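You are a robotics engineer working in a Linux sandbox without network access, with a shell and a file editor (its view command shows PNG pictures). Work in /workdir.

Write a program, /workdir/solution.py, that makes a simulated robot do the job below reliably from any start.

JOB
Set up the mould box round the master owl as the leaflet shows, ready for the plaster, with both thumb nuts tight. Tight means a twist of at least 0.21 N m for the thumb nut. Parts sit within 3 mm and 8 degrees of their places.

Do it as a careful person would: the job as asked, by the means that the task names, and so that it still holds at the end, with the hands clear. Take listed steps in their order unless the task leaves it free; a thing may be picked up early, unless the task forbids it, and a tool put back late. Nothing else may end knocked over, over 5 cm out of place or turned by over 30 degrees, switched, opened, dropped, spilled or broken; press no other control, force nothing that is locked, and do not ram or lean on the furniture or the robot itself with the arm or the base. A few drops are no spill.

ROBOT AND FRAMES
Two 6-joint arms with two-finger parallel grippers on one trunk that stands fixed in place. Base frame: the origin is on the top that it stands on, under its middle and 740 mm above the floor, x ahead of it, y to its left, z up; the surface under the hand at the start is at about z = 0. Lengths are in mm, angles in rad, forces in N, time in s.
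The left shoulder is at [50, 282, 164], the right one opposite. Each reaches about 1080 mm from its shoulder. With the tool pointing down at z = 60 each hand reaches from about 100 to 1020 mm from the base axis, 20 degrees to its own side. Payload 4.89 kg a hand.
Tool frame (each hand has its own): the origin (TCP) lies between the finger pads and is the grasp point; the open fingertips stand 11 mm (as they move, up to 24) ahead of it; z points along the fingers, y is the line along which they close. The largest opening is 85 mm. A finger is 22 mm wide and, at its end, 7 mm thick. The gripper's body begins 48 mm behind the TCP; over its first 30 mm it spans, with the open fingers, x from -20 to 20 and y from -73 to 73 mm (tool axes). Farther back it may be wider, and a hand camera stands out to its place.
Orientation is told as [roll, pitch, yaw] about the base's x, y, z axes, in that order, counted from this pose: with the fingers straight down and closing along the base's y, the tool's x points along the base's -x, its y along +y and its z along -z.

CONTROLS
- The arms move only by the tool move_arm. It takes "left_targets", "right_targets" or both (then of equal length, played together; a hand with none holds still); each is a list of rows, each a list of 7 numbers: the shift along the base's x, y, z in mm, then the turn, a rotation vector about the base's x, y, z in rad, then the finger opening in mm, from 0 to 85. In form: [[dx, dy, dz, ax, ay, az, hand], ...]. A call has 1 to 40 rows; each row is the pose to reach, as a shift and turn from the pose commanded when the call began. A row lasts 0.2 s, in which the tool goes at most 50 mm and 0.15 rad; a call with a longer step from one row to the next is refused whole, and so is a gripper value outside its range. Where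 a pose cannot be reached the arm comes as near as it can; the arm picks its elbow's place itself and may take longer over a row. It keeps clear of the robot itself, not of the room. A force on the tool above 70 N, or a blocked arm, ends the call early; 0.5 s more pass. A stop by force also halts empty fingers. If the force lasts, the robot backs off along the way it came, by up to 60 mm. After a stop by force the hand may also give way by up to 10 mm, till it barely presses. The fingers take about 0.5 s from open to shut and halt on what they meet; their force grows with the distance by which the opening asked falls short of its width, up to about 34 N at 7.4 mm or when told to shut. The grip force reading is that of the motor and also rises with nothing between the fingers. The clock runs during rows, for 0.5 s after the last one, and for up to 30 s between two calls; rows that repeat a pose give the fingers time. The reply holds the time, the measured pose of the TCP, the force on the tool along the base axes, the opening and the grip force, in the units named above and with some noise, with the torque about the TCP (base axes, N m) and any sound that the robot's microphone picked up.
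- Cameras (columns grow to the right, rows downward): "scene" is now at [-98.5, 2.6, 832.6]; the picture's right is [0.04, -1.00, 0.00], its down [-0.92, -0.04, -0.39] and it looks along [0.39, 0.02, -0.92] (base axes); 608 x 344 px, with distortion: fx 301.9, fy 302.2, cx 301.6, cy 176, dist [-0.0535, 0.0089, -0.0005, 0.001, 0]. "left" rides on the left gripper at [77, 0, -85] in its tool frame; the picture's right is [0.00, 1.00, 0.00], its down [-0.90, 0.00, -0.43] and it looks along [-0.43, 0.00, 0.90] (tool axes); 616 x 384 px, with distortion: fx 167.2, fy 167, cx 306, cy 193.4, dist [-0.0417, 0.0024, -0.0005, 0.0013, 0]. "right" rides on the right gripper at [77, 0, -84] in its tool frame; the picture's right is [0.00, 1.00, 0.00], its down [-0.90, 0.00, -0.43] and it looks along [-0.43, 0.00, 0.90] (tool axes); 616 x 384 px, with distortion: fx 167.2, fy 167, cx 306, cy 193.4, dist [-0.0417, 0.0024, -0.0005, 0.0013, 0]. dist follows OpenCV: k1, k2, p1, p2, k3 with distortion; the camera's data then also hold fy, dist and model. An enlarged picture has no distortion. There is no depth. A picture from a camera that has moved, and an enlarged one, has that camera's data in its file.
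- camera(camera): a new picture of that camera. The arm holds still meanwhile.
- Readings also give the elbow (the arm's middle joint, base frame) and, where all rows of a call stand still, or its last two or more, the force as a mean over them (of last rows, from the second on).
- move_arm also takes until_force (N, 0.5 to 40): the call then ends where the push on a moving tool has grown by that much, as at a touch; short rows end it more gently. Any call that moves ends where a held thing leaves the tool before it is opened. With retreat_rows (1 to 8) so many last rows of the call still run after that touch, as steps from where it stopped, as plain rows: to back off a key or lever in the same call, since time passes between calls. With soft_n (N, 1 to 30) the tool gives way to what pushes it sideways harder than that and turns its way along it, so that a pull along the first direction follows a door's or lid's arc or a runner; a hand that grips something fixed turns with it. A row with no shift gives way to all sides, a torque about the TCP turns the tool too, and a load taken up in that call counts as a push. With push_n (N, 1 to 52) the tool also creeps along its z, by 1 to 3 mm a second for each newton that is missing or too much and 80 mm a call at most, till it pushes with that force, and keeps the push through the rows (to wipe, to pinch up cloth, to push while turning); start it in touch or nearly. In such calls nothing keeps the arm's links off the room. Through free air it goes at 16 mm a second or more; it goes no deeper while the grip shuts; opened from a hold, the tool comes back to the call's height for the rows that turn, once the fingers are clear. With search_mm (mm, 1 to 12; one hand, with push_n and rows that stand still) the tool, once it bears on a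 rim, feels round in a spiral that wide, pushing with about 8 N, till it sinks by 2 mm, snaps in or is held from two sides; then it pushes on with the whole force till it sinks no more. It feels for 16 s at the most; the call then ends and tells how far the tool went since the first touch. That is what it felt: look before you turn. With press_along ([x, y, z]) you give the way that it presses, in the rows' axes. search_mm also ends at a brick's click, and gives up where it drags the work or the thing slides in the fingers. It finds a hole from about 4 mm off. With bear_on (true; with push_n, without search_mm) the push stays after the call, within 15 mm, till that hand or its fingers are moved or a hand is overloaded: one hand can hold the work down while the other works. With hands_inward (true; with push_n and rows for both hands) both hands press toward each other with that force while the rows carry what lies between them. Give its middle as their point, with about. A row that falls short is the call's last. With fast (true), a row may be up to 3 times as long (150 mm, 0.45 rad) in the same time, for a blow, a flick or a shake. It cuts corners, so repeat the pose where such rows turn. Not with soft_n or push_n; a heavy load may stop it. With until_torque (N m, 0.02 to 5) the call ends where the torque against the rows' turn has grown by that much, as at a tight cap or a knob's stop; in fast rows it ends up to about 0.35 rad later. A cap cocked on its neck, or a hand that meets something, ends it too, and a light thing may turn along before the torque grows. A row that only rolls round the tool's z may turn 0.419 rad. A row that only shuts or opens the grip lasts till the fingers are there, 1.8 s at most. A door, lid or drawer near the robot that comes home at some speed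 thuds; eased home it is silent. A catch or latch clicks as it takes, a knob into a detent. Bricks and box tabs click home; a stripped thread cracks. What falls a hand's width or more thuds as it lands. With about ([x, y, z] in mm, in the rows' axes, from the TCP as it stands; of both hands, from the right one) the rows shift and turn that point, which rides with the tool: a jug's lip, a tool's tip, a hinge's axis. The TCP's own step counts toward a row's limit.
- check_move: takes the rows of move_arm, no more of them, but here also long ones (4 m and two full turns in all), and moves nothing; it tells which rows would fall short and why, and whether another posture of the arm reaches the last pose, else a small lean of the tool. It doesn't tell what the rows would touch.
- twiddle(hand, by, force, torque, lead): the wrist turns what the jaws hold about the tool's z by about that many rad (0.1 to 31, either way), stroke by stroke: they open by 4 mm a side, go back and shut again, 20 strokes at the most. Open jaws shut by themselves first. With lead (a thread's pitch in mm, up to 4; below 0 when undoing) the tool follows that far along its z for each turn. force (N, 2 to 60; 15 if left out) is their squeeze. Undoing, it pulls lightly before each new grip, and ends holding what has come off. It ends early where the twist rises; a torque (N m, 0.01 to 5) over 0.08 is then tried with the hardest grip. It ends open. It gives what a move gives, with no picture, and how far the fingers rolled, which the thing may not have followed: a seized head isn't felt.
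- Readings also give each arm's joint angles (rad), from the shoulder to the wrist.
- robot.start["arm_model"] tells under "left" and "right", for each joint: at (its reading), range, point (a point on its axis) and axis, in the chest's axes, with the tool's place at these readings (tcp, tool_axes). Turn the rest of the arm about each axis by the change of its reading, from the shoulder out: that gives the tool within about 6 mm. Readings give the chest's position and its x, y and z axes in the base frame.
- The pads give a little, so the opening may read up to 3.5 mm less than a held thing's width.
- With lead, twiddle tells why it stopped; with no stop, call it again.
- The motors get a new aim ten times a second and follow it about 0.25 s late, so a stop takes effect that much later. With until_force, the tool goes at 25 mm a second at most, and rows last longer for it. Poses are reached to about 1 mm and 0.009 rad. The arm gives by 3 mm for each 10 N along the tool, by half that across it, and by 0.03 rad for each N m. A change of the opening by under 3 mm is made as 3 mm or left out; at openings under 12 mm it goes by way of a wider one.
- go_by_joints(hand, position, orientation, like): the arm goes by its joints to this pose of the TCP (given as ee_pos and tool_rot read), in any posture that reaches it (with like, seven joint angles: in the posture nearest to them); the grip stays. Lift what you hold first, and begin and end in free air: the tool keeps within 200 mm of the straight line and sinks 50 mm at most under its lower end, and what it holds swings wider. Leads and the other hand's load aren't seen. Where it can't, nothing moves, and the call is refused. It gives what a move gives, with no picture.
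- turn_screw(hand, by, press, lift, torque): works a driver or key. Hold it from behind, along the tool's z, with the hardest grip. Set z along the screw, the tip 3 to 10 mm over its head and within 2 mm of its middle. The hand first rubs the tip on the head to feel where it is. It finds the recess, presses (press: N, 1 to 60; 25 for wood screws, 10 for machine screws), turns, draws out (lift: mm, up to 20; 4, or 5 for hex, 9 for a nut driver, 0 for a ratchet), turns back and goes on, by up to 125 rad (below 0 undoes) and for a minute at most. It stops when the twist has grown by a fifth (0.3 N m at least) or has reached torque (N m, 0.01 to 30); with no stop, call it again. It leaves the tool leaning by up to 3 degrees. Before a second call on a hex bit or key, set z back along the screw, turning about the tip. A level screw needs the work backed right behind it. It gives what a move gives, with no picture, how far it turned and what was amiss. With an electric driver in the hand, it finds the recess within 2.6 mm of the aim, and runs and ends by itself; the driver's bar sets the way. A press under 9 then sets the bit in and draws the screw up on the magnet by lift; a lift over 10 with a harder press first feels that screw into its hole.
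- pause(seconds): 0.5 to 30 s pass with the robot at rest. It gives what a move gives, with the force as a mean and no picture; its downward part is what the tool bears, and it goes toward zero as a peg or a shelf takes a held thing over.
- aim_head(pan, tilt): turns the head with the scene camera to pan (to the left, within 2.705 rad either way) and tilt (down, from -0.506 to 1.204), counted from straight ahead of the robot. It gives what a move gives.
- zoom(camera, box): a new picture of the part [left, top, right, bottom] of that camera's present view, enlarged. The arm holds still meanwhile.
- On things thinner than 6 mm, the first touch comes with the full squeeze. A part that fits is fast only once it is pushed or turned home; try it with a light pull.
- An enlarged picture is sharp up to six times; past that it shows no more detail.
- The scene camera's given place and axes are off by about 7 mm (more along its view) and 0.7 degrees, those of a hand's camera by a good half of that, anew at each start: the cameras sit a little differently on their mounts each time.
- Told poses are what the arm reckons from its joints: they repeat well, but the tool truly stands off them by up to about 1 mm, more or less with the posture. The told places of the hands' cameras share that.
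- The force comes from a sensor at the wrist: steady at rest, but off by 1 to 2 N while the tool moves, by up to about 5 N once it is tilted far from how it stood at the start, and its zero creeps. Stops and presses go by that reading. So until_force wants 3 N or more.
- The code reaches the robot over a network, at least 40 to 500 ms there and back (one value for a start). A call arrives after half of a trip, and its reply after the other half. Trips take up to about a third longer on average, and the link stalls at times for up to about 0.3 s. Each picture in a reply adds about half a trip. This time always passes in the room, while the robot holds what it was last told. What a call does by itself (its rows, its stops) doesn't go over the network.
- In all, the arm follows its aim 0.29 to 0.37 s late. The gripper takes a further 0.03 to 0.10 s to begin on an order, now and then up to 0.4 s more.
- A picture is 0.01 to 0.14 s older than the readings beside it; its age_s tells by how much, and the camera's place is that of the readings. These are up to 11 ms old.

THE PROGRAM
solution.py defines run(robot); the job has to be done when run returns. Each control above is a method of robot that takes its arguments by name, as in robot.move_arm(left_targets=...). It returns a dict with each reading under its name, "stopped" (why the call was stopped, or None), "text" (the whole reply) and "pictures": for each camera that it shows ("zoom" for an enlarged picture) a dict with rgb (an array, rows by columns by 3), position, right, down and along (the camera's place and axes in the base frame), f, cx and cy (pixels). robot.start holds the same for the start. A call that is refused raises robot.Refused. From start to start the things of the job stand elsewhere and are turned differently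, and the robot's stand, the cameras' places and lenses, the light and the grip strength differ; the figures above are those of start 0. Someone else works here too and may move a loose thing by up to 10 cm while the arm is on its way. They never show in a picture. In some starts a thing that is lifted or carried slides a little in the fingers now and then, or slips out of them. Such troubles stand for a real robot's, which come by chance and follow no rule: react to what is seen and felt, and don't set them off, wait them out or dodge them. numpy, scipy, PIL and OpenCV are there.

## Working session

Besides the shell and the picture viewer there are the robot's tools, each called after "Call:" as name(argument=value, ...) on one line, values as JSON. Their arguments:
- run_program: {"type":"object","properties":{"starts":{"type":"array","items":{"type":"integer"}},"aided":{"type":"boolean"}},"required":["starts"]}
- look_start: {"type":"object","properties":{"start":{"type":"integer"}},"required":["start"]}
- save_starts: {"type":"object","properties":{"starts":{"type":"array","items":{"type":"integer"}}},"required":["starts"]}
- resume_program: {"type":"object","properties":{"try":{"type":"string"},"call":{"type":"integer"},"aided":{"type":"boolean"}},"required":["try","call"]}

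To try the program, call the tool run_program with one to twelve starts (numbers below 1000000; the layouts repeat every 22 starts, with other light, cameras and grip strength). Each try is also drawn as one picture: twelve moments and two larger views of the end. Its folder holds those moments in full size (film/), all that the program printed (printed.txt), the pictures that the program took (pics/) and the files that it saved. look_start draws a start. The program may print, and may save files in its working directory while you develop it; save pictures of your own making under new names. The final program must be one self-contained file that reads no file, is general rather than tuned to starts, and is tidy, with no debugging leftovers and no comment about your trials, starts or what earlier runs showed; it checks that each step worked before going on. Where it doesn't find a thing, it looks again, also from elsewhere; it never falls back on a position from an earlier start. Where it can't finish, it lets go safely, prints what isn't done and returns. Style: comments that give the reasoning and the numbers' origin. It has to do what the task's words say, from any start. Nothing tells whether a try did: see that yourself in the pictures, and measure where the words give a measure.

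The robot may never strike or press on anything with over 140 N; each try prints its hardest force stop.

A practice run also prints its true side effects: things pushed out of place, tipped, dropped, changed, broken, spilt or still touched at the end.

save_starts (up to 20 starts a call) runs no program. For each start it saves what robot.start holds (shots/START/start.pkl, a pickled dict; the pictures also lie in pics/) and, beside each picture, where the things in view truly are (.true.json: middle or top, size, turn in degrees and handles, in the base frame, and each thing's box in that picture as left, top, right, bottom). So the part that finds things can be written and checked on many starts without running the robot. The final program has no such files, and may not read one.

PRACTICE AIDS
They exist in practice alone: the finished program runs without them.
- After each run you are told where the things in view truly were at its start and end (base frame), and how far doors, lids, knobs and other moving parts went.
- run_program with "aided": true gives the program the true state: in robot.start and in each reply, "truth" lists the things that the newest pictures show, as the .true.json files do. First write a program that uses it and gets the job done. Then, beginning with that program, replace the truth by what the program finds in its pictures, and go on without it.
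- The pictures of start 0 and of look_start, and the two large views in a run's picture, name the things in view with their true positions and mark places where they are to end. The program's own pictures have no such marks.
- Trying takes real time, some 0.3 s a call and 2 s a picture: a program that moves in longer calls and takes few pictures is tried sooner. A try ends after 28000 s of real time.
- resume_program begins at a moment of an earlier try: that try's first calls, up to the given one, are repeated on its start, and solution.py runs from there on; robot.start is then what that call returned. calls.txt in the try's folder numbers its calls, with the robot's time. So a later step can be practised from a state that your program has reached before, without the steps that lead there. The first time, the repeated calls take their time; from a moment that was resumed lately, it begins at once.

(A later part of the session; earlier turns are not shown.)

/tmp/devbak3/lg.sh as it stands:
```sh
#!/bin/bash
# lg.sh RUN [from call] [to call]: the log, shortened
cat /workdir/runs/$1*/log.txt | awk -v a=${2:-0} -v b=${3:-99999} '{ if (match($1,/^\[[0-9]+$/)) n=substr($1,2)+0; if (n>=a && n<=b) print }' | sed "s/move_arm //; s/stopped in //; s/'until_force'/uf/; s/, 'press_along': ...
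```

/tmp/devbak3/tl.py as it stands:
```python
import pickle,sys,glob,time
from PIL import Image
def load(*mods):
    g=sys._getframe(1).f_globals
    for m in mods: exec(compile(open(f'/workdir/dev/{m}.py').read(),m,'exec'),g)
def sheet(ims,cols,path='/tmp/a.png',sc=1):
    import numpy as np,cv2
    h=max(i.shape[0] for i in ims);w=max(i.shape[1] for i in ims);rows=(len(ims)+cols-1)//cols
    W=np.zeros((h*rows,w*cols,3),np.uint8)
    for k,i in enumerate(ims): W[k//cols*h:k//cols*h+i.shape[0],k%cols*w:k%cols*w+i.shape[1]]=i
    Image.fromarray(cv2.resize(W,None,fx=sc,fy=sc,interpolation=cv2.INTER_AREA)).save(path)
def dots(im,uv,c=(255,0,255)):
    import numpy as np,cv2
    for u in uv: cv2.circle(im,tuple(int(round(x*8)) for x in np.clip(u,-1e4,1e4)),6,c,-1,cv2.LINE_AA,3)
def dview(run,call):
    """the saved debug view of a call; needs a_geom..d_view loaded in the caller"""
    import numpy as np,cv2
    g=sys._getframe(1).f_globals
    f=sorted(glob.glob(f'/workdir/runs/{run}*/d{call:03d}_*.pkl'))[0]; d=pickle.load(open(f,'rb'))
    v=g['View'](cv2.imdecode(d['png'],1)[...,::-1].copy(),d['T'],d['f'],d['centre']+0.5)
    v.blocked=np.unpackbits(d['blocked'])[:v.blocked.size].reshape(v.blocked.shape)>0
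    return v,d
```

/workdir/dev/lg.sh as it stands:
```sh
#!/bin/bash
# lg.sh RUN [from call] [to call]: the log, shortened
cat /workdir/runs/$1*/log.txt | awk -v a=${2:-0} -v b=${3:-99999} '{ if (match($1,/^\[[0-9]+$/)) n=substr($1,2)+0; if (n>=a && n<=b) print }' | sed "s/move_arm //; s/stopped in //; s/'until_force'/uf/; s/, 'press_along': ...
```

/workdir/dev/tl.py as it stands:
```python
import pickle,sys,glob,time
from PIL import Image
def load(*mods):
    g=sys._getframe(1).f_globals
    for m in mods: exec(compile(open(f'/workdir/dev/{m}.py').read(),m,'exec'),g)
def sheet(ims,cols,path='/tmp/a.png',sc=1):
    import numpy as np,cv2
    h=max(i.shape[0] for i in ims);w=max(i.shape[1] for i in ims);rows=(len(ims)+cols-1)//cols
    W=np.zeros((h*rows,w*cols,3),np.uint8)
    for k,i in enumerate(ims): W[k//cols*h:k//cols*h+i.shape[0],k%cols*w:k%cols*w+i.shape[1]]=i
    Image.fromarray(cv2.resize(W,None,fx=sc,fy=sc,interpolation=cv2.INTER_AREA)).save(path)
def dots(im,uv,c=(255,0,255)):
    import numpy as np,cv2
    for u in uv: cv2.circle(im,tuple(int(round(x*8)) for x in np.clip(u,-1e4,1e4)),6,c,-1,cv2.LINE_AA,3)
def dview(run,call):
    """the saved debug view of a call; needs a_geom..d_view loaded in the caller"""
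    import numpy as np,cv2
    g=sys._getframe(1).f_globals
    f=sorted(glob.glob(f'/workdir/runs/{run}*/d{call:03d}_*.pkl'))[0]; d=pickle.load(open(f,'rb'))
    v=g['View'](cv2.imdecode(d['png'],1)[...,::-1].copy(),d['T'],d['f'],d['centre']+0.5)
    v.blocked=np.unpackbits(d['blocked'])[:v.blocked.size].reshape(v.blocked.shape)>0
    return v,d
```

```bash
cd /workdir/dev; ls ../runs/048_start74/ ../runs/048_start74/film; ls ../runs/048_start74/pics | grep -v json | awk -F_ '$1>=305 && $1<=446' | tr '\n' ' '; W=220 ./lg.sh 048_start74 0 302 | grep -E "CHECK|let go|PECKS|TROUBLE"
```

```text
../runs/048_start74/:
calls.txt
d011_survey.jpg
d041_survey.jpg
d067_survey.jpg
d074_sight_clay_half.jpg
d074_sight_clay_half.pkl
d082_base.jpg
d082_base.pkl
d083_held_clay_half.jpg
d083_held_clay_half.pkl
d085_base.jpg
d085_base.pkl
d086_held_clay_half.jpg
d086_held_clay_half.pkl
d091_base.jpg
d091_base.pkl
d092_check_clay_half.jpg
d092_check_clay_half.pkl
d097_sight_clay_half.jpg
d097_sight_clay_half.pkl
d105_base.jpg
d105_base.pkl
d106_held_clay_half.jpg
d106_held_clay_half.pkl
d108_base.jpg
d108_base.pkl
d109_held_clay_half.jpg
d109_held_clay_half.pkl
d114_base.jpg
d114_base.pkl
d115_check_clay_half.jpg
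d115_check_clay_half.pkl
d118_sight_owl.jpg
d118_sight_owl.pkl
d126_base.jpg
d126_base.pkl
d127_held_owl.jpg
d127_held_owl.pkl
d129_base.jpg
d129_base.pkl
d130_held_owl.jpg
d130_held_owl.pkl
d135_base.jpg
d135_base.pkl
d136_check_owl.jpg
d136_check_owl.pkl
d141_sight_plug.jpg
d141_sight_plug.pkl
d149_held_plug.jpg
d149_held_plug.pkl
d156_sight_plug.jpg
d156_sight_plug.pkl
d166_base.jpg
d166_base.pkl
d167_held_plug.jpg
d167_held_plug.pkl
d169_base.jpg
d169_base.pkl
d170_held_plug.jpg
d170_held_plug.pkl
d175_base.jpg
d175_base.pkl
d176_check_plug.jpg
d176_check_plug.pkl
d179_sight_stud.jpg
d179_sight_stud.pkl
d187_base.jpg
d187_base.pkl
d188_held_stud.jpg
d188_held_stud.pkl
d190_base.jpg
d190_base.pkl
d191_held_stud.jpg
d191_held_stud.pkl
d196_base.jpg
d196_base.pkl
d197_check_stud.jpg
d197_check_stud.pkl
d202_sight_stud.jpg
d202_sight_stud.pkl
d210_base.jpg
d210_base.pkl
d211_held_stud.jpg
d211_held_stud.pkl
d213_base.jpg
d213_base.pkl
d214_held_stud.jpg
d214_held_stud.pkl
d219_base.jpg
d219_base.pkl
d220_check_stud.jpg
d220_check_stud.pkl
d223_sight_stud.jpg
d223_sight_stud.pkl
d231_base.jpg
d231_base.pkl
d232_held_stud.jpg
d232_held_stud.pkl
d234_base.jpg
d234_base.pkl
d235_held_stud.jpg
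d235_held_stud.pkl
d240_base.jpg
d240_base.pkl
d241_check_stud.jpg
d241_check_stud.pkl
d248_sight_stud.jpg
d248_sight_stud.pkl
d256_held_stud.jpg
d256_held_stud.pkl
d263_sight_stud.jpg
d263_sight_stud.pkl
d271_base.jpg
d271_base.pkl
d272_held_stud.jpg
d272_held_stud.pkl
d274_base.jpg
d274_base.pkl
d275_held_stud.jpg
d275_held_stud.pkl
d280_base.jpg
d280_base.pkl
d281_check_stud.jpg
d281_check_stud.pkl
d284_sight_long_board.jpg
d284_sight_long_board.pkl
d292_base.jpg
d292_base.pkl
d293_held_long_board.jpg
d293_held_long_board.pkl
d295_base.jpg
d295_base.pkl
d296_held_long_board.jpg
d296_held_long_board.pkl
d301_base.jpg
d301_base.pkl
d302_check_long_board.jpg
d302_check_long_board.pkl
d305_sight_long_board.jpg
d305_sight_long_board.pkl
d313_base.jpg
d313_base.pkl
d314_held_long_board.jpg
d314_held_long_board.pkl
d316_base.jpg
d316_base.pkl
d317_held_long_board.jpg
d317_held_long_board.pkl
d355_base.jpg
d355_base.pkl
d356_held_long_board.jpg
d356_held_long_board.pkl
d358_base.jpg
d358_base.pkl
d359_held_long_board.jpg
d359_held_long_board.pkl
d399_held_long_board.jpg
d399_held_long_board.pkl
d410_sight_long_board.jpg
d410_sight_long_board.pkl
d419_survey.jpg
d419_survey.pkl
d422_sight_long_board.jpg
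d422_sight_long_board.pkl
d425_survey.jpg
d425_survey.pkl
d428_sight_long_board.jpg
d428_sight_long_board.pkl
d436_base.jpg
d436_base.pkl
d437_held_long_board.jpg
d437_held_long_board.pkl
d439_base.jpg
d439_base.pkl
d440_held_long_board.jpg
d440_held_long_board.pkl
d445_base.jpg
d445_base.pkl
d446_check_long_board.jpg
d446_check_long_board.pkl
d449_sight_short_board.jpg
d449_sight_short_board.pkl
d457_base.jpg
d457_base.pkl
d458_held_short_board.jpg
d458_held_short_board.pkl
d460_base.jpg
d460_base.pkl
d461_held_short_board.jpg
d461_held_short_board.pkl
d479_base.jpg
d479_base.pkl
d480_check_short_board.jpg
d480_check_short_board.pkl
d483_sight_short_board.jpg
d483_sight_short_board.pkl
d491_base.jpg
d491_base.pkl
d492_held_short_board.jpg
d492_held_short_board.pkl
d494_base.jpg
d494_base.pkl
d495_held_short_board.jpg
d495_held_short_board.pkl
d501_base.jpg
d501_base.pkl
d502_check_short_board.jpg
d502_check_short_board.pkl
d505_sight_claw.jpg
d505_sight_claw.pkl
d513_base.jpg
d513_base.pkl
d514_held_claw.jpg
d514_held_claw.pkl
d516_base.jpg
d516_base.pkl
d517_held_claw.jpg
d517_held_claw.pkl
d524_base.jpg
d524_base.pkl
d525_check_claw.jpg
d525_check_claw.pkl
d532_sight_claw.jpg
d532_sight_claw.pkl
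d540_base.jpg
d540_base.pkl
d541_held_claw.jpg
d541_held_claw.pkl
d543_base.jpg
d543_base.pkl
d544_held_claw.jpg
d544_held_claw.pkl
d549_base.jpg
d549_base.pkl
d550_check_claw.jpg
d550_check_claw.pkl
d553_sight_thumb_nut.jpg
d553_sight_thumb_nut.pkl
d561_held_thumb_nut.jpg
d561_held_thumb_nut.pkl
d568_sight_thumb_nut.jpg
d568_sight_thumb_nut.pkl
d576_base.jpg
d576_base.pkl
d577_held_thumb_nut.jpg
d577_held_thumb_nut.pkl
d579_base.jpg
d579_base.pkl
d580_held_thumb_nut.jpg
d580_held_thumb_nut.pkl
d588_base.jpg
d588_base.pkl
d589_check_thumb_nut.jpg
d589_check_thumb_nut.pkl
d594_sight_thumb_nut.jpg
d594_sight_thumb_nut.pkl
d602_base.jpg
d602_base.pkl
d603_held_thumb_nut.jpg
d603_held_thumb_nut.pkl
d605_base.jpg
d605_base.pkl
d606_held_thumb_nut.jpg
d606_held_thumb_nut.pkl
d614_base.jpg
d614_base.pkl
d615_check_thumb_nut.jpg
d615_check_thumb_nut.pkl
film
film.png
log.txt
pics
printed.txt
solution.py
state_067.pkl
state_092.pkl
state_115.pkl
state_136.pkl
state_153.pkl
state_176.pkl
state_197.pkl
state_220.pkl
state_241.pkl
state_260.pkl
state_281.pkl
state_302.pkl
state_407.pkl
state_416.pkl
state_446.pkl
state_480.pkl
state_502.pkl
state_525.pkl
state_550.pkl
state_565.pkl
state_589.pkl

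../runs/048_start74/film:
00_0s.png
01_36s.png
02_80s.png
03_119s.png
04_167s.png
05_235s.png
06_368s.png
07_503s.png
08_659s.png
09_769s.png
10_943s.png
11_1155s.png
306_zoom.png 307_zoom.png 309_zoom.png 310_zoom.png 316_zoom.png 317_zoom.png 320_zoom.png 328_zoom.png 329_zoom.png 332_zoom.png 333_zoom.png 338_zoom.png 339_zoom.png 342_zoom.png 351_zoom.png 352_zoom.png 354_zoom.png 355_zoom.png 395_zoom.png 396_zoom.png 398_zoom.png 399_zoom.png 442_zoom.png [88 104s] PECKS 1
[88 104s] let go at (-0.25 -0.11 0.03 | 2 1 1)
[92 106s] CHECK 0 clay half True (-0.45 -0.29 -0.02 | -1 0 0) e 0.96
[111 132s] PECKS 1
[111 132s] let go at (-0.04 0.27 0.22 | 7 6 -5)
[115 134s] CHECK 1 clay half True (0.14 0.47 -0.05 | 1 -2 -2) e 0.95
[132 160s] PECKS 1
[132 160s] let go at (-0.13 0.21 6.60 | -1 -6 0)
[136 163s] CHECK 2 owl True (-0.44 0.77 0.57 | -4 17 67) e 0.82
[151 192s] let go at (235.72 4.93 -22.32 | -3 5 -2614)
[172 221s] PECKS 1
[172 221s] let go at (0.08 -0.19 -0.08 | -4 4 -2)
[176 224s] CHECK 3 plug True (0.12 0.00 0.13 | -0 1 -1) e 1.00
[193 243s] PECKS 1
[193 243s] let go at (-0.05 -0.67 0.59 | -1 -5 -0)
[197 245s] CHECK 4 stud True (-0.60 -0.35 1.03 | 1 -1 0) e 0.93
[216 268s] PECKS 1
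[216 268s] let go at (0.19 -0.43 0.30 | -3 -1 -0)
[220 270s] CHECK 5 stud True (0.14 -0.22 0.99 | -0 -0 -0) e 0.99
[237 293s] PECKS 1
[237 293s] let go at (-0.11 -0.41 0.28 | -1 0 0)
[241 295s] CHECK 6 stud True (-0.34 -0.14 0.94 | 2 1 -0) e 0.94
[258 326s] let go at (83.14 222.24 -27.56 | -1 1 0)
[277 347s] PECKS 1
[277 347s] let go at (-0.21 0.47 0.71 | 3 4 -0)
[281 350s] CHECK 7 stud True (0.50 0.35 0.56 | -1 -14 -0) e 0.89
[298 374s] PECKS 1
[298 374s] let go at (-0.10 -0.27 -0.43 | -3 2 2)
[302 377s] CHECK 8 long board True (-0.42 -0.34 0.17 | -2 4 1) e 0.96
```

```bash
cd /workdir/dev; cat i_job.py
```

```text
# ----------------------------------------------------------------------------
# Planning: which hand takes a part, how, and where it can set it down.
# ----------------------------------------------------------------------------

HOVER = 70.0            # from this far back along the tool a part lies in the middle of the picture
CLEAR = 50.0            # from this far above its seat it can be checked past the fingers
LEANS = (0.0, 0.26, 0.52, 0.78, 1.0)
SQUEEZES = (0.0, 5.0)   # where nothing else will do, the wide margins are cut by this much
SLOPE = 0.6             # a steeper line of closing would put the lower finger into the table
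SHOVES = (45, 90, 135)  # a board whose end stands out by 45 mm past its neighbour has room for the fingers
RELEASE = 7.0           # the fingers open by this much to let go
TWIST = 0.3             # N m: the 0.21 that is asked for, plus three times the sensor's noise


# tool: its pose in the part's frame; cost: the fingers' distance from the part's middle, plus as much for other faults.
Grasp = namedtuple("Grasp", "tool width cost")


def grasps(kind, lean, T, rest):
    """The ways to hold a part that lies at T, with the hand leaning so far about the line along which
    it closes: to seat the part or, if a `rest` is given, to set it down on the table that way up."""
    down, middle = -T[2, :3], kind.shape.middle
    flips = (1,) if kind.period == ROUND and abs(down[2]) > 0.99 else (1, -1)
    # A part that is only to be got out of a tight place may be taken by the pads' edges.
    shifts = (0, 7, -7) if rest is not None and lies_alike(T, rest) else (0,)
    for (x, y, height, width, axis), flip, turn, shift in itertools.product(kind.grips, flips, {lean, -lean}, shifts):
        across = flip * axis
        if abs(across @ down) > SLOPE:
            continue
        if rest is None:
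            along = apply(pose(turn=turn * across), -UP)
            tip, floors = np.array([x, y, height], float), [(np.eye(4), height)]
        else:
            along = apply(pose(turn=turn * across), unit(down - down @ across * across))
            tip = (x, y, height if axis[2] else middle[2]) + 6 * along + shift * np.cross(across, down)
            floors = [(T, 2), (rest, 2)]
        tool = tool_axes(across, along)
        # The open fingers' lowest corner is raised to the least height that it may have.
        ends = apply(tool, brick((-11, 11), (-width / 2 - 15, width / 2 + 15), (0, 0)))
        for lying, least in floors:
            up = lying[2, :3] - lying[2, :3] @ across * across
            tip = tip + up / max(up @ up, 0.1) * max(least - apply(lying, tip + ends)[:, 2].min(), 0)
        tool[:3, 3] = tip - tip_reach(width) * along
        if all(can_hold(lying @ tool, width) for lying, _ in floors):
            yield Grasp(tool, width, np.linalg.norm((x, y) - middle[:2]) + 4 * abs(shift))


def tool_axes(across, along):
    tool = np.eye(4)
    tool[:3, :3] = np.c_[np.cross(across, along), across, along]
    return tool


def fallen_grasps(kind, lean, T, things):
    """The ways to hold a fallen board anywhere along its length: by its faces, or else by its long edges.
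    Where one of those edges lies on the table, the pads take them aslant, by two corners."""
    corners_ = kind.shape.cloud - kind.shape.middle
    # roll: round the board's length, from its top edge; bite: how far the fingertips pass the first touch;
    # aside: how far from the board's middle the wrist has to be, to leave room for the other hand.
    ways = [(0, 20, 0, 0)] + [(side * PI / 2 + slant, bite, 35, 160 - 10 * bite + 100 * abs(slant))
                              for side in (1, -1) for slant in (0, 0.2, -0.2, 0.4, -0.4) for bite in (10, 6, 4.5)]
    for (roll, bite, aside, cost), flip, turn in itertools.product(ways, (1, -1), {lean, -lean}):
        _, across, inward = (pose(turn=roll * X)[:3, :3] * (1, flip, -1)).T
        wide, deep = corners_ @ across, corners_ @ inward
        depth = bite + max(deep[side * wide > wide.max() - 0.1].min() for side in (1, -1))
        along, width = apply(pose(turn=turn * across), inward), np.ptp(wide)
        for x in np.linspace(-1, 1, 7) * (kind.length / 2 - 10):
            tip = kind.shape.middle + x * X + depth * inward
            tool = shifted(tool_axes(across, along), tip - tip_reach(width) * along)
            if (np.sign(x) * (x - 140 * along[0]) >= aside and can_hold(T @ tool, width, 1)
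                    and things.gap(carried((T @ tool)[None], hand_balls(width)))[0] > 0.5):
                yield Grasp(tool, width, abs(x) + cost)


def lies_alike(A, B):
    return A[2, :3] @ B[2, :3] > 0.99


def can_hold(tool, width, slope=SLOPE):
    """Whether the fingers close about level, within the greatest lean, with the hand above the table."""
    balls = carried(tool[None], hand_balls(width))[0]
    return abs(tool[2, 1]) < slope and -tool[2, 2] > np.cos(1.07) and (balls[:, 2] - balls[:, 3]).min() > 0.5


# index: which of the offered poses; q: the joints at the start of its approach; park: the other arm's.
Stance = namedtuple("Stance", "merit index tool q park")
ANYWHERE = Stance(14, None, None, None, None)       # the merit of a stance on the free table
Pick = namedtuple("Pick", "merit arm grasp opening stance to_seat")


class Planner(Looker):
    """Chooses grasps and postures; it moves nothing. A merit counts about as mm of room for the fingers."""

    def seat_of(self, part):
        return self.base.T @ part.seat

    def stance(self, arm, tools, backs, opening, part, squeeze):
        """The best of these tool poses to work at, each come to from `backs` away, or None."""
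        shares = (0, 0.12, 0.3, 0.6, 1)
        q = joints_for(arm.hand, [shifted(T, back * share) for T, back in zip(tools, backs) for share in shares])
        q = q.reshape(len(tools), len(shares), 6)
        index = np.nonzero(np.ptp(q[..., 5], axis=1) < 1)[0]        # also drops those out of reach
        if not len(index):
            return None
        q, balls, obstacles = q[index], hand_balls(opening), self.obstacles(part)
        spare = self.clearance(arm.hand, q.reshape(-1, 6), balls, obstacles).reshape(len(q), -1, 3).min(1)
        # Room for the fingers counts most; then room for the arm, a free sight and a short way.
        merit = (np.minimum(spare[:, 1], 8) + np.minimum(spare[:, 0], 20) / 5 - self.effort(arm, q[:, -1])
                 + np.minimum(self.sight_gap(arm, q[:, -1], tools[0][:3, 3] - 15 * UP, obstacles), 10) / 4
                 - 8 * np.maximum(np.abs(q[:, 0, 5]) - 2.5, 0) - self.ill_luck(arm, np.array(tools)[index], 45))
        fits = (spare > (-squeeze, 0.8 - squeeze / 5, 0.5)).all(1)
        best = self.posture(arm, q, balls, np.where(fits, merit, -np.inf), squeeze)
        return best and Stance(best[0], index[best[1]], tools[index[best[1]]], q[best[1], -1], best[2])

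    def table_stance(self, arm, part, tools, opening, squeeze):
        """The stance for picking up or setting down, which is done along the tool."""
        return self.stance(arm, tools, [-HOVER * tool[:3, 2] for tool in tools], opening, part, squeeze)

    def seating_stance(self, arm, part, tool, width, squeeze):
        """The stance for lowering a part straight into its seat, with the tool at `tool` in its frame."""
        kind = part.kind
        tools = [shifted(self.seat_of(part), kind.drop * UP) @ alike @ tool for alike in kind.alike]
        return self.stance(arm, tools, [max(kind.entry + 25, CLEAR) * UP] * len(tools), width + RELEASE, part, squeeze)

    def best_pick(self, part, T, rest, squeeze):
        """The best way to pick up a part that lies at T, for its seat or for the `rest` given."""
        kind, picks = part.kind, []
        for lean in LEANS:
            if (rest is None and lean > kind.lean) or any(pick.merit > 20 for pick in picks):
                break
            fallen = rest is not None and kind in BOARDS
            ways = fallen_grasps(kind, lean, T, self.obstacles(part)[1]) if fallen else grasps(kind, lean, T, rest)
            for arm, grasp in itertools.product(self.arms.values(), ways):
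                end = self.seating_stance(arm, part, grasp.tool, grasp.width, squeeze) if rest is None else ANYWHERE
                tools = [T @ alike @ grasp.tool for alike in kind.alike if lies_alike(T @ alike, T)]
                for play in ((16, 9, 5) if squeeze else (16, 9)) if end else ():
                    opening = min(grasp.width + play, 85)
                    if kind.shape.gap(carried(grasp.tool[None], hand_balls(opening))[0]) < 0.8:
                        continue
                    if start := self.table_stance(arm, part, tools, opening, squeeze):
                        # A part swivels less when it is held upright and near its middle.
                        merit = start.merit + end.merit - 8 * lean - grasp.cost / 20 + (play - 16) / 2
                        picks.append(Pick(merit, arm, grasp, opening, start, rest is None))
        return max(picks, key=lambda pick: pick.merit, default=None)

    def onward_pick(self, part, T, squeeze):
        """A pick for the seat or, where the part is not upright, one to roll it towards that. A quarter
        turn is made by taking it with the hand leaning one way and setting it down leaning the other."""
        rests = [rest for rest in part.kind.stages if tilt_of(rest) < tilt_of(T) - 0.3] or [None]
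        if part.kind in BOARDS:     # it is seated from any tilt, or handed over
            rests = [None, T]
        return next(filter(None, (self.best_pick(part, T, rest, squeeze) for rest in rests)), None)

    def squeezes_for(self, part):
        """The squeezes worth trying: setting a part down elsewhere does not help if its seat is the tight place."""
        kind = part.kind
        ways = [grasp for lean in LEANS if lean <= kind.lean for grasp in grasps(kind, lean, np.eye(4), None)]
        roomy = any(self.seating_stance(arm, part, grasp.tool, grasp.width, 0)
                    for grasp in ways for arm in self.arms.values())
        return SQUEEZES if roomy else SQUEEZES[1:]

    def plan(self, part):
        """An onward pick or, if there is none, one to take the part as it lies; or None."""
        as_it_lies = max(part.kind.rests, key=lambda rest: rest[2, :3] @ part.T[2, :3])
        for squeeze in self.squeezes_for(part):
            if pick := self.onward_pick(part, part.T, squeeze) or self.best_pick(part, part.T, as_it_lies, squeeze):
                return pick
        return None

    def free_place(self, arm):
        """The nearest free place on the table where the held part can be set down, as upright as
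        the grasp allows, and then be taken onward; with the stance for it."""
        part, tool = arm.held, inv(arm.grip)
        rest = next((rest for rest in part.kind.stages if can_hold(rest @ tool, arm.gripped)), np.eye(4))
        centred = flat(*-apply(rest, part.kind.shape.middle)[:2]) @ rest
        cells = self.cells[::3, ::3].reshape(-1, 3)
        # The hands work freely from about 260 mm off the arms' feet and 160 mm off the mast.
        cells = cells[(np.linalg.norm(np.abs(cells[:, :2]) - np.abs(ARM_FOOT[:2]), axis=1) > 260)
                      & (np.linalg.norm(cells, axis=1) > 160) & (np.abs(cells[:, 1]) < 450) & (cells[:, 0] > 50)]
        poses = np.array([[flat(x, y, yaw) @ centred for yaw in np.arange(12) * PI / 6] for x, y, _ in cells])
        balls = carried(poses.reshape(-1, 4, 4), part.kind.balls)
        gaps = np.minimum(*(boxes.gap(balls) for boxes in self.obstacles())).reshape(len(cells), -1)
        costs = np.linalg.norm(cells - part.T[:3, 3], axis=1) - 12 * np.minimum(gaps.max(1), 45)
        for squeeze, i in itertools.product(self.squeezes_for(part), np.argsort(costs)):
            targets = poses[i][gaps[i] > max(min(gaps[i].max(), 45) - 10, 8)]
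            stance = len(targets) and self.table_stance(arm, part, list(targets @ tool), arm.gripped + RELEASE, 0)
            if stance and self.onward_pick(part, settled(targets[stance.index]), squeeze):
                return targets[stance.index], stance
        raise Trouble(f"there is no free place for the {part.kind.name}")

    def meeting(self, giver):
        """Where the other hand can take the held board so as to seat it.
        Returns the giver's stance, the taker's grasp and the joints at the start of its approach; or None."""
        part, taker, obstacles, choices = giver.held, self.other(giver), self.obstacles(), []
        kind, back = part.kind, pose((0, 0, -HOVER))
        # Midway between the arms and well above the box, where both hands can lean freely.
        places = np.array([flat(x, 0, yaw, z) for x in (380, 500) for z in (170, 250)
                           for yaw in np.arange(24) * PI / 12])
        for grasp in (grasp for lean in LEANS[:3] for grasp in grasps(kind, lean, np.eye(4), None)):
            end = self.seating_stance(taker, part, grasp.tool, grasp.width, SQUEEZES[-1])
            for alike in kind.alike if end else ():
                # The board is tilted so that both hands lean equally far.
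                mine, its = inv(giver.grip), alike @ grasp.tool
                boards = places @ resting(kind.shape, unit(mine[:3, 2] + its[:3, 2]))
                q = np.stack([joints_for(arm.hand, boards @ tool @ way)
                              for arm, tool in ((giver, mine), (taker, its)) for way in (np.eye(4), back)], 1)
                q = q[np.abs(q[:, ::2] - q[:, 1::2]).max((1, 2)) < 1]       # also drops those out of reach
                if not len(q):
                    continue
                safe = np.all([self.clearance(arm.hand, q[:, i], arm.balls(), obstacles) > TRAVEL_MARGINS
                               for i, arm in enumerate((giver, giver, taker, taker))], axis=(0, 2))
                spare = np.minimum.reduce([self.apart(giver, q[:, i], hand_balls(85), q[:, j])
                                           for i, j in ((0, 2), (0, 3), (1, 2))])
                merit = (end.merit + np.minimum(spare, 20) / 2 - self.effort(giver, q[:, 0])
                         - self.ill_luck(taker, tool_poses(taker.hand, q[:, 2]), 45))
                if best := self.posture(giver, q[:, :1], giver.balls(), np.where(safe & (spare > 0), merit, -np.inf)):
                    merit, i, park = best
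                    stance = Stance(merit, i, tool_poses(giver.hand, q[i, 0])[0], q[i, 0], park)
                    choices.append((stance, grasp._replace(tool=its), q[i, 3]))
        return max(choices, key=lambda choice: choice[0].merit, default=None)

    def shove_for(self, part):
        """How a shut hand can push a board along itself by its end: (arm, stance, way), or None.
        The shortest push is taken after which the board can be gripped, or else the one with most room."""
        choices, (_, things), squeeze = [], self.obstacles(part), SQUEEZES[-1]
        for push, T in itertools.product(SHOVES, part.T @ part.kind.alike):
            along = unit(T[:3, 0] * (1, 1, 0))
            behind, ahead = (apply(T, part.kind.shape.middle + side * part.kind.length / 2 * X) for side in (-1, 1))
            room = things.gap(np.array([[(*(ahead + far * along), 0) for far in range(25, push + 11, 10)]]))[0]
            if push > SHOVES[0] and room < 0:
                continue
            frees = self.best_pick(part, shifted(part.T, push * along), part.T, squeeze) is not None
            # The fingers come down 10 mm behind the board, and reach 5 mm under the middle of its end.
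            start = flat(*behind[:2], yaw_of(T), max(behind[2] - 5, 2) + tip_reach(0)) @ flat(-21, 0)
            way = (push + 10) * along
            for arm in self.arms.values():
                tools = [start @ flat(0, 0, yaw) @ TOOL_DOWN for yaw in np.arange(4) * PI / 2]
                tools = [tool for tool in tools if self.stance(arm, [shifted(tool, way)], [-way], 0, part, squeeze)]
                if stance := tools and self.table_stance(arm, part, tools, 0, squeeze):
                    choices.append(((frees and room > 0, -push, stance.merit + room), arm, stance, way))
        return max(choices, key=lambda choice: choice[0])[1:] if choices else None


# ----------------------------------------------------------------------------
# The job: taking each part, seating it and checking it.
# ----------------------------------------------------------------------------

# Where a part is tried, counted from its seat: twice dead on, then along a spiral. The arm's joints move in
# steps, which scatters the hand by 0.4 mm, sight errs by as much again, and the fits have about 0.8 mm of play.
PECKS = np.array([(0, 0)] * 2 + [np.sqrt(k / 5) * np.array([np.cos(2.4 * k), np.sin(2.4 * k)]) for k in range(3, 17)])
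BOARD_PECKS = PECKS * (2.5, 0.6)        # the hand sees its board edge on: well across, but badly along it


class Job(Planner):
    """Does the steps. Moves that end in a touch stop at 3 to 5 N, just over the force sensor's error."""

    def take_stance(self, arm, stance, opening=None):
        """If this fails, both arms' postures stay on the list of mishaps."""
        other = self.other(arm)
        self.mishaps += [(arm, stance.tool), (other, tool_poses(other.hand, stance.park)[0])]
        self.go(arm, stance.q, stance.park, opening, then=[stance.tool])
        del self.mishaps[-2:]

    def back_off(self, arm, way=None):
        self.move(arm, shifted(arm.tool, -HOVER * arm.tool[:3, 2] if way is None else way), step=20)

    def take(self, part):
        """Picks a part up; returns the pick. Someone may move the part while the arm is on its way,
        so the hand looks on arrival, and goes for it only if it lies within 10 mm of where it was expected."""
        sure = False
        for _ in range(6):
            if part.T is None:
                self.search([part], part.last_place, anew=True)
            if not (pick := self.plan(part) or self.plan_for_twin(part)):
                self.unblock(part)
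                raise Trouble(f"no hand could get at the {part.kind.name}")
            arm, tool, expected = pick.arm, pick.stance.tool, part.T
            self.take_stance(arm, pick.stance, pick.opening)
            if sure:
                break
            self.sight(arm, part)
            sure = part.T is not None and distance(part.T, expected) < 10
        else:
            raise Trouble(f"the {part.kind.name} does not stay put")
        grip = self.close_on(arm, part, pick.grasp, tool)
        if part.kind is NUT and part.T[2, 3] > BOX_TOP:
            self.unscrew(arm)
        arm.held, arm.grip, arm.gripped, part.host = part, grip, max(pick.grasp.width, arm.width), None
        self.back_off(arm)
        return pick

    def plan_for_twin(self, part):
        """Parts of a kind can stand in for each other, and taking one may clear the way to the next."""
        for twin in self.placed(part):
            if twin.kind is part.kind and not twin.done and self.plan(twin):
                part.change_places(twin)
                return self.plan(part)
        return None

    def close_on(self, arm, part, grasp, tool):
        """Goes in to the tool pose and shuts the fingers; returns the part's pose in the hand."""
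        opening = arm.opening
        self.mishaps.append((arm, tool))
        self.line(arm, tool, until_force=5)
        if distance(arm.tool, tool) > 2.5:
            raise Trouble(f"the hand did not get down to the {part.kind.name}")
        self.set_fingers(arm, 0)
        if abs((width := arm.width) - grasp.width) > PAD_GIVE:
            self.set_fingers(arm, opening)
            raise Trouble(f"the fingers closed to {width} mm on the {part.kind.name}")
        self.mishaps.pop()
        # The pads have centred the part and turned it square to them.
        return shifted(inv(grasp.tool), (inv(arm.tool) @ tool)[:3, 3] * (1, 0, 1))

    def unblock(self, part):
        """A board that has fallen on the rack, or on the table beside something, is pushed along until its end
        stands out. It gets a fresh look, as does any part on the table, which may not lie as it seemed to."""
        fallen = part.kind in BOARDS and not part.host and distance(part.T, self.seat_of(part)) > 30
        slides = on_table(part, 5) or np.linalg.norm(part.middle - self.rack.middle) < 120
        if shove := fallen and slides and self.shove_for(part):
            arm, stance, way = shove
            self.take_stance(arm, stance, 0)
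            if not self.line(arm, stance.tool, until_force=4)["stopped"]:
                self.line(arm, shifted(stance.tool, way), step=5, until_force=5)
                self.line(arm, shifted(arm.tool, -5 * unit(way)))
            self.back_off(arm)
        if fallen or on_table(part):
            self.shun_present_views()
            self.lose(part)

    def let_go(self, arm):
        arm.held = None
        self.set_fingers(arm, arm.gripped + RELEASE)

    def put_aside(self, arm):
        """Sets the held part down on the table, by feel where it cannot be made out in the hand."""
        part = arm.held
        target, stance = self.free_place(arm)
        self.take_stance(arm, stance)
        with contextlib.suppress(Trouble):
            self.sight_held(arm)
        self.line(arm, shifted(target, -3 * UP) @ inv(arm.grip), step=2.5, until_force=3)
        self.let_go(arm)
        part.T = settled(target)
        self.back_off(arm)

    def hand_over(self, giver, stance, grasp, q):
        """Passes the held board to the other hand, which takes it as it is needed in the seat."""
        part, taker = giver.held, self.other(giver)
        self.take_stance(giver, stance)
        self.mishaps.append((taker, part.T @ grasp.tool))
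        self.travel(taker, q, grasp.width + 32, then=[part.T @ grasp.tool])
        self.sight_held(giver, taker)
        self.mishaps.pop()
        try:
            taker.grip = self.close_on(taker, part, grasp, part.T @ grasp.tool)
            taker.held, taker.gripped = part, max(grasp.width, taker.width)
            self.let_go(giver)
        finally:
            self.back_off(giver if taker.held else taker)

    def regrip(self, arm):
        """A board that is held by its edges cannot be stood on the table, so the other hand takes it."""
        if meeting := arm.held.kind in BOARDS and not can_hold(inv(arm.grip), arm.gripped) and self.meeting(arm):
            self.hand_over(arm, *meeting)
        else:
            self.put_aside(arm)

    def line_up(self, arm):
        """Brings the held part to just above its guides, going by sight; returns its seat."""
        part, kind = arm.held, arm.held.kind
        for height in (kind.entry + 7, kind.entry + 3):
            self.sight_base(arm)
            self.sight_held(arm)
            seat = kind.like(self.seat_of(part), part.T)
            self.move(arm, shifted(seat, height * UP) @ inv(arm.grip))
        return seat

    def insert(self, arm):
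        """Lowers the held part into its seat. Where it bears on a rim it is lifted and tried
        a little to one side; rubbing it round instead would drag the loose boards over."""
        part, kind = arm.held, arm.held.kind
        home = shifted(self.line_up(arm), kind.drop * UP)
        for i, (x, y) in enumerate(BOARD_PECKS if kind in BOARDS else PECKS):
            if i:
                self.line(arm, home @ flat(x, y, 0, part.T[2, 3] - home[2, 3] + 3) @ inv(arm.grip))
            self.line(arm, home @ flat(x, y, 0, 0 if kind is OWL else -2.5) @ inv(arm.grip), step=2.5, until_force=5)
            if part.T[2, 3] - home[2, 3] < 2.5:
                return
        self.mishaps.append((arm, home @ inv(arm.grip)))        # so that it is next tried, and seen, from another side
        raise Trouble(f"the {kind.name} does not go in")

    def seat(self, arm):
        part = arm.held
        for squeeze in SQUEEZES:
            if stance := self.seating_stance(arm, part, inv(arm.grip), arm.gripped, squeeze):
                break
        else:
            return self.regrip(arm)
        self.take_stance(arm, stance)
        self.insert(arm)
        if part.kind is NUT:
            self.tighten(arm)
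        else:
            self.let_go(arm)
            part.T = shifted(part.T, -part.kind.drop * UP)
        self.back_off(arm, CLEAR * UP)
        self.check(arm, part)

    def tighten(self, arm):
        """Runs the nut down until it has twice in a row stood the twist asked for. The hand ends open."""
        part, arm.held, stands = arm.held, None, 0
        lowest = arm.tool[2, 3] - NUT.drop - 3      # any lower, and the nut has not followed the fingers
        for _ in range(7):                          # a call makes two and a half of the six turns
            reply = self.call("twiddle", hand=arm.hand, by=31, lead=PITCH, torque=TWIST)
            part.T, arm.opening = arm.tool @ arm.grip, arm.width
            stands = stands + 1 if "torque asked" in reply["text"] else 0
            if stands == 2:
                return
            if arm.tool[2, 3] < lowest:
                break
        raise Trouble("the thumb nut does not get tight")

    def unscrew(self, arm):
        """Takes a nut off its thread for a fresh start. The hand ends shut once the nut is free."""
        width = arm.width
        for _ in range(5):
            self.call("twiddle", hand=arm.hand, by=-31, lead=-PITCH, force=30)
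            if arm.width < width + 3:
                return
        arm.opening = arm.width
        raise Trouble("the thumb nut does not come off")

    def sits(self, arm, part):
        """Whether the part is seen in its seat; None if too little of it is seen to tell."""
        view = self.hand_view(arm, around(part, 6))
        seat = part.kind.like(self.seat_of(part), part.T)
        spin = 0.1 if part.kind is NUT else 0.03
        T, edges = best_fit(part.kind.shape, [seat, part.T, seat @ flat(0, 0, 2 * spin)], view,
                            (1.5, 1.5, 1.0, 0.03, 0.03, spin), 2.5, self.occluders(part), seat)
        if edges < 0.4:
            return None
        part.T, seat = T, part.kind.like(seat, T)
        # A tight nut is on its screw for certain; if it seems to be beside it, it has dragged the base along.
        off = (T - seat)[:3, 3] * ((0.4, 0.4, 1) if part.kind is NUT else 1)
        # A little under the 3 mm and 8 degrees that are allowed, since sight errs too.
        return np.linalg.norm(off) < 2.4 and angle(T, seat) < 0.11

    def look_over(self, part):
        """Takes a hand to where it sees a part on the base from elsewhere; returns that arm."""
        self.shun_present_views()
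        arm = self.look_from_above(part.middle, (120, 160))
        self.sight_base(arm)
        return arm

    def check(self, arm, part):
        self.sight_base(arm)
        if not (self.sits(arm, part) or self.sits(self.look_over(part), part)):
            raise Trouble(f"the {part.kind.name} is not in its place")
        part.host, part.berth = self.base, part.kind.like(part.seat, inv(self.base.T) @ part.T)

    def holder(self):
        return next((arm for arm in self.arms.values() if arm.held), None)

    def assemble(self, part):
        """Seats a part. After every third failure it is gripped afresh, and the arms start from their parks."""
        failures, to_seat, self.mishaps = 0, True, []
        for _ in range(14):
            try:
                if failures:
                    self.withdraw()
                if failures % 3 == 2 and not self.holder():
                    self.park_both()
                if not self.holder():
                    to_seat = self.take(part).to_seat
                (self.seat if to_seat else self.regrip)(self.holder())
                if part.done:
                    return
                to_seat = True
            except Trouble as trouble:
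                print(f"Trying again: {trouble}.")
                failures += 1
                to_seat = failures % 3 != 2
        # A part that is all but seated and cannot be got at any more does not hinder the later steps.
        if self.holder() or part.T is None or distance(part.T, self.seat_of(part)) > 4:
            raise Trouble(f"the {part.kind.name} could not be seated")

    def prepare(self):
        self.first_look()
        for i, arm in enumerate(self.arms.values()):
            base, flip = retried(self.calibrate, arm)
            if i == 0:
                self.align_scene(base, flip)
            if self.missing():
                self.survey(self.scene_view(self.table_corners()))
        if self.missing():
            retried(self.search, self.parts)

    def finish(self):
        """Sets down whatever is still held, on a free place or else right where it is, and parks."""
        for step in (self.withdraw, self.set_down, self.lower, self.withdraw, self.park_both):
            with contextlib.suppress(Trouble):
                step()

    def set_down(self):
        if arm := self.holder():
            self.put_aside(arm)

    def lower(self):
        if arm := self.holder():
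            self.line(arm, shifted(arm.tool, -arm.held.T[2, 3] * UP), until_force=4)
            self.let_go(arm)

    def run(self):
        try:
            self.prepare()
            for part in self.parts:
                if not part.done:
                    self.assemble(part)
        except Exception as fault:      # whatever it is, the hands must not be left holding or touching anything
            print(f"Stopped: {fault}.")
        self.finish()
        left = [part.kind.name for part in self.parts if not part.done]
        print(f"Not in place: {', '.join(left)}." if left else "The mould box is set up, with both thumb nuts tight.")


def retried(step, *arguments):
    for _ in range(2):
        try:
            return step(*arguments)
        except Trouble as trouble:
            print(f"Trying again: {trouble}.")
    return step(*arguments)


def run(robot):
    Job(robot).run()
```

```bash
cd /workdir/dev; cat sh.py; python sh.py 048_start74 3 0.55 'd314_*.jpg' 'd317_*.jpg' 'd316_*.jpg' 'd355_*.jpg' 'd356_*.jpg' 'd359_*.jpg'
```

```text
from tl import *
import numpy as np,cv2,os
run=sorted(glob.glob(f'/workdir/runs/{sys.argv[1]}*'))[0];cols=int(sys.argv[2]);sc=float(sys.argv[3])
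fs=[f for p in sys.argv[4:] for f in sorted(glob.glob(f'{run}/{p}')) if f[-3:] in('jpg','png')]
ims=[]
for f in fs:
    im=np.array(Image.open(f).convert('RGB'))
    if im.shape[1]>700 and len(fs)>1: im=cv2.resize(im,(616,int(616*im.shape[0]/im.shape[1])),interpolation=cv2.INTER_AREA)
    cv2.putText(im,os.path.basename(f)[:-4],(4,16),0,.6,(255,255,0),2);ims.append(im)
sheet(ims,cols,sc=sc);print(len(ims))
6
```

View /tmp/a.png

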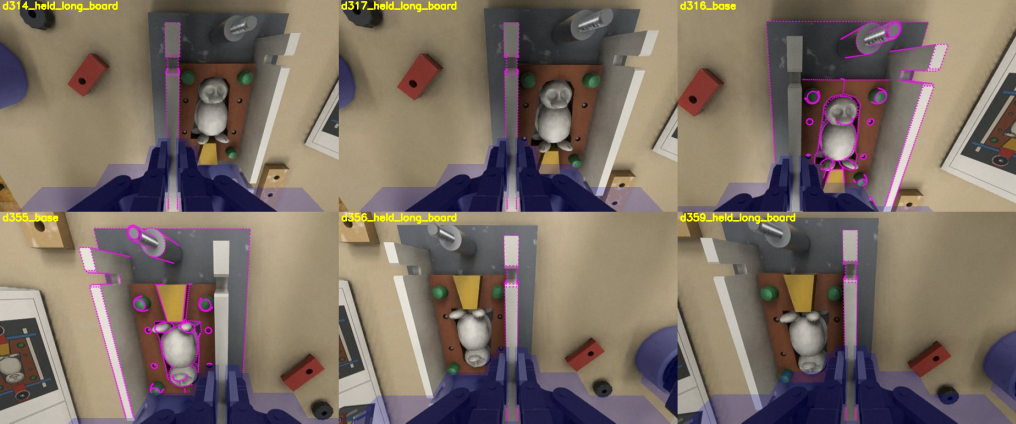

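```bash
cd /workdir/dev; cat f_parts.py; sed -n '/def sight_held/,/^    def [a-z_]*(/p' h_look.py
```

```text
# ----------------------------------------------------------------------------
# The things of the job, how each is held, and where the leaflet puts it.
# ----------------------------------------------------------------------------

def resting(shape, down):
    """The pose in which a shape lies on the table with this direction of its own pointing down."""
    T = pose(turn=unit(np.cross(down, -UP) + (1e-6, 0, 0)) * np.arccos(-down[2]))
    return shifted(T, -apply(T, shape.cloud)[:, 2].min() * UP)


def settled(T):
    """What is let go on the table within half a radian of upright falls upright."""
    return levelled(T) if tilt_of(T) < 0.5 else T


class Kind:
    """period: the turn after which the thing looks the same.
    mark: the part of the shape that has its colour, if not all.
    in_view: the share of it that can be seen against the table.
    grips: (x, y, height, width, the axis along which the fingers close). With a level axis the height
        is the least one of the fingertips in the seat; otherwise it is that of the middle between them.
    lean: how far the hand may lean when it seats the thing.
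    entry: how far above its seat the thing first meets what guides it.
    drop: how far above its seat it has to be let go.
    sides: its own directions that may point down after a fall or on the way back, the more upright first."""

    def __init__(self, name, shape, colour=None, period=2 * PI, turns=None, mark=None, in_view=1.0,
                 grips=(), lean=0.0, entry=0.0, drop=0.0, sides=()):
        self.name, self.shape, self.colour, self.period = name, shape, colour, period
        self.turns, self.mark, self.in_view = turns or (0, period), mark or shape, in_view
        self.grips, self.lean, self.entry, self.drop = grips, lean, entry, drop
        self.stages = [np.eye(4)] + [resting(shape, unit(np.array(down, float))) for down in sides]
        self.rests = [T for T in self.stages if np.allclose(settled(T), T)]
        self.alike = [flat(0, 0, yaw) for yaw in np.arange(0, 2 * PI - 1e-6, period)]
        _, spread = np.unique(np.round(shape.points / 20), axis=0, return_index=True)
        self.balls = np.c_[shape.points[spread], np.full(len(spread), 3.0)]

    def like(self, T, other):
        """Of the poses that look the same as T, the one nearest to `other`."""
        yaw = yaw_of(inv(T) @ other)
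        return T @ flat(0, 0, yaw if self.period == ROUND else self.period * np.round(yaw / self.period))


class Board(Kind):
    """A board that falls may lean at any angle short of upside down, low on the rack or high on the base."""

    def __init__(self, name, colour, length, height, notch_at, notches_up, **more):
        shape = board_shape(length, height, notch_at, notches_up)
        super().__init__(name, shape, colour, PI, lean=0.55, sides=[Y, -Y], **more)
        self.length = length
        self.rests = [shifted(resting(shape, (0, np.sin(roll), -np.cos(roll))), floor * UP)
                      for roll in np.arange(7) * PI / 8 for floor in (9, 50)]


ROUND = PI / 6                  # a turned part is tried in twelve turns
PITCH = 1.25                    # the screws are M8
X, Y, Z = np.eye(3)
CLAYS = [Kind("clay half", clay_shape(s), "clay", lean=0.55, entry=14, sides=[s * Y, Z],
              grips=[(0, s * 33.6, 3, 23, Y), (-27, s * 32.6, 3, 25, Y), (49.7, s * 12.5, 3, 38.4, X),
                     (0, s * 33.6, 8, CLAY_HEIGHT, Z)])
         for s in (1, -1)]
# The fingertips have to stay above the clay, so the owl falls the last few millimetres.
# On its side it is too long to be held by its ends; held aslant, it can be rolled to within 25 degrees of its back.
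OWL = Kind("owl", owl_shape(), "white", entry=16, drop=6.5, sides=[(0, 0.42, -0.9), (0, -0.42, -0.9), Y, -Y],
           grips=[(9, 0, 10, 39.2, Y)] + [(9, 0, 14.5, 39, 0.54 * s * Y + 0.8417 * Z) for s in (1, -1)])
# The plug is the same upside down, so one of its slanting sides stands for both.
PLUG = Kind("plug", plug_shape(), "yellow", entry=16, sides=[(-6.8, 36.6, 0), X, -X],
            grips=[(-4, 0, 17.5, 25.4, Y), (0, 0, 17.5, 36.6, X), (0, 0, 13, 26, Z)])
STUD = Kind("stud", stud_shape(), "green", ROUND, entry=10.2, sides=[X, Z],
            grips=[(0, 0, 11.7, 14.8, Y), (0, 0, 11.4, 22.8, Z)])
LONG_BOARD = Board("long board", "bright", 190, 70, NOTCH_X, True, entry=24, grips=[(x, 0, 48, 8, Y) for x in (0, 35)])
# Gripped in its middle, a short board would put a finger too near the post.
SHORT_BOARD = Board("short board", "blue", 140, 62, GROOVE_Y, False, entry=62, grips=[(26, 0, 40, 8, Y)])
BOARDS = [LONG_BOARD, SHORT_BOARD]
CLAW = Kind("claw", claw_shape(), "red", lean=0.27, entry=SCREW_TOP - BOX_TOP + 6, sides=[Y, -Y, X, -X, Z],
            grips=[(3, 0, 7.5, 24, Y), (0, 0, 7.5, 54, X)])
# A nut slides down its screw until the thread takes it, six turns above the claw.
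NUT = Kind("thumb nut", nut_shape(), "black", ROUND, entry=SCREW_TOP - 95, drop=6 * PITCH,
           sides=[(6.4, 0, -5.5), X, Z], grips=[(0, 0, 6.5, 29.1, Y), (0, 0, 8.7, 17.4, Z)])

BASE = Kind("base", base_shape(), "grey")
BLOCK = Kind("stud block", Shape([brick((-85, 85), (-18, 18), (0, 16))], step=3.0), "wood", PI)
RACK = Kind("rack", Shape([brick((-35, 35), (-90, 90), (0, 18))], step=3.0), "wood", PI)
RACK_SLOTS = [flat(0, y, 0, 6) for y in (69, 23, -23, -69)]     # the long boards, then the short ones
# The leaflet faces the robot, and only its lower part is seen against the table.
LEAFLET = Kind("leaflet", leaflet_shape(), "not table", turns=(-2.4, -0.7), in_view=0.7, mark=Shape(
    [np.array([(x, y, z) for x in (-210, 210) for y, z in ((0, 3), (114, 190), (5, 3))])], step=9.0))


class Thing:
    """T is its pose, or None while that is not known; seat is where it belongs on the base.
    A board in the rack and a part in its seat ride on that `host`, at the pose `berth`."""

    def __init__(self, kind, seat=None):
        self.kind, self.seat = kind, seat
        self.T = self.last_place = self.host = self.berth = None

    @property
    def done(self):
        return self.host is not None and self.host.kind is BASE

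    @property
    def middle(self):
        return apply(self.T, self.kind.shape.middle)

    def change_places(self, other):
        for name in ("T", "last_place", "host", "berth"):
            vars(self)[name], vars(other)[name] = vars(other)[name], vars(self)[name]


def loaded(host, riders):
    """The kind of thing that the base or the rack makes with what rides on it.
    The white boards are too like the table, so the rack is found by the blue ones."""
    shape = joined((host.kind.shape, np.eye(4)), *((part.kind.shape, part.berth) for part in riders), step=3.0)
    blue = [(part.kind.shape, part.berth) for part in riders if part.kind is SHORT_BOARD]
    if host.kind is RACK and blue:
        return Kind("rack", shape, "blue", mark=joined(*blue, step=6.0))
    return Kind(host.kind.name, shape, "not table")


def parts_in_order():
    """The parts in the order of the leaflet's steps, with their seats as its top view shows."""
    # The clay halves are aimed 0.15 mm outward, within their pins' play, so as to pass each other.
    seats = [(kind, flat(0, 0.15 * side, 0, PLATE_TOP)) for kind, side in zip(CLAYS, (1, -1))]
    seats += [(OWL, flat(-12, 0, 0, PLATE_TOP)), (PLUG, flat(50.3, 0, 0, PLATE_TOP))]
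    seats += [(STUD, flat(x, side * y, 0, PLATE_TOP + CLAY_HEIGHT - STUD.entry))
              for side in (1, -1) for x, y in STUD_HOLES]
    seats += [(LONG_BOARD, flat(0, y, 0, GROOVE_FLOOR)) for y in (GROOVE_Y, -GROOVE_Y)]
    seats += [(SHORT_BOARD, flat(x, 0, PI / 2, PLATE_TOP)) for x in (NOTCH_X, -NOTCH_X)]
    seats += [(CLAW, flat(0, 0, yaw) @ flat(POST_X - CLAW_HOLE_X, 0, 0, BOX_TOP - 6)) for yaw in (0, PI)]
    seats += [(NUT, flat(x, 0, 0, BOX_TOP + 11)) for x in (POST_X, -POST_X)]
    return [Thing(kind, seat) for kind, seat in seats]
    def sight_held(self, arm, by=None):
        """Measures how the part sits in the hand, as that hand sees it or the other one, `by`.
        The pads fix it sideways, but it may slide or swivel."""
        part = arm.held
        view = self.hand_view(by or arm, around(part, 8))
        doubt = (3, 3, 3, 0.1, 0.1, 0.03) if by else (1.5, 0.5, 0.6, 0.005, 0.025, 0.1 if part.kind is NUT else 0.012)
        slips = [pose()] + [pose((x, 0, z), (0, swivel, 0))
                            for z in (0, 4, 8) for x in (0, 4, -4, 8, -8) for swivel in (0, 0.15, -0.15)][1:]
        T, edges = best_fit(part.kind.shape, [arm.tool @ slip @ arm.grip for slip in slips], view, doubt,
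                            4 if by else 2.5, (), arm.tool)
        if edges < 0.62:
            raise Trouble(f"the {part.kind.name} cannot be made out in the hand")
        arm.grip, part.T = inv(arm.tool) @ T, T
```

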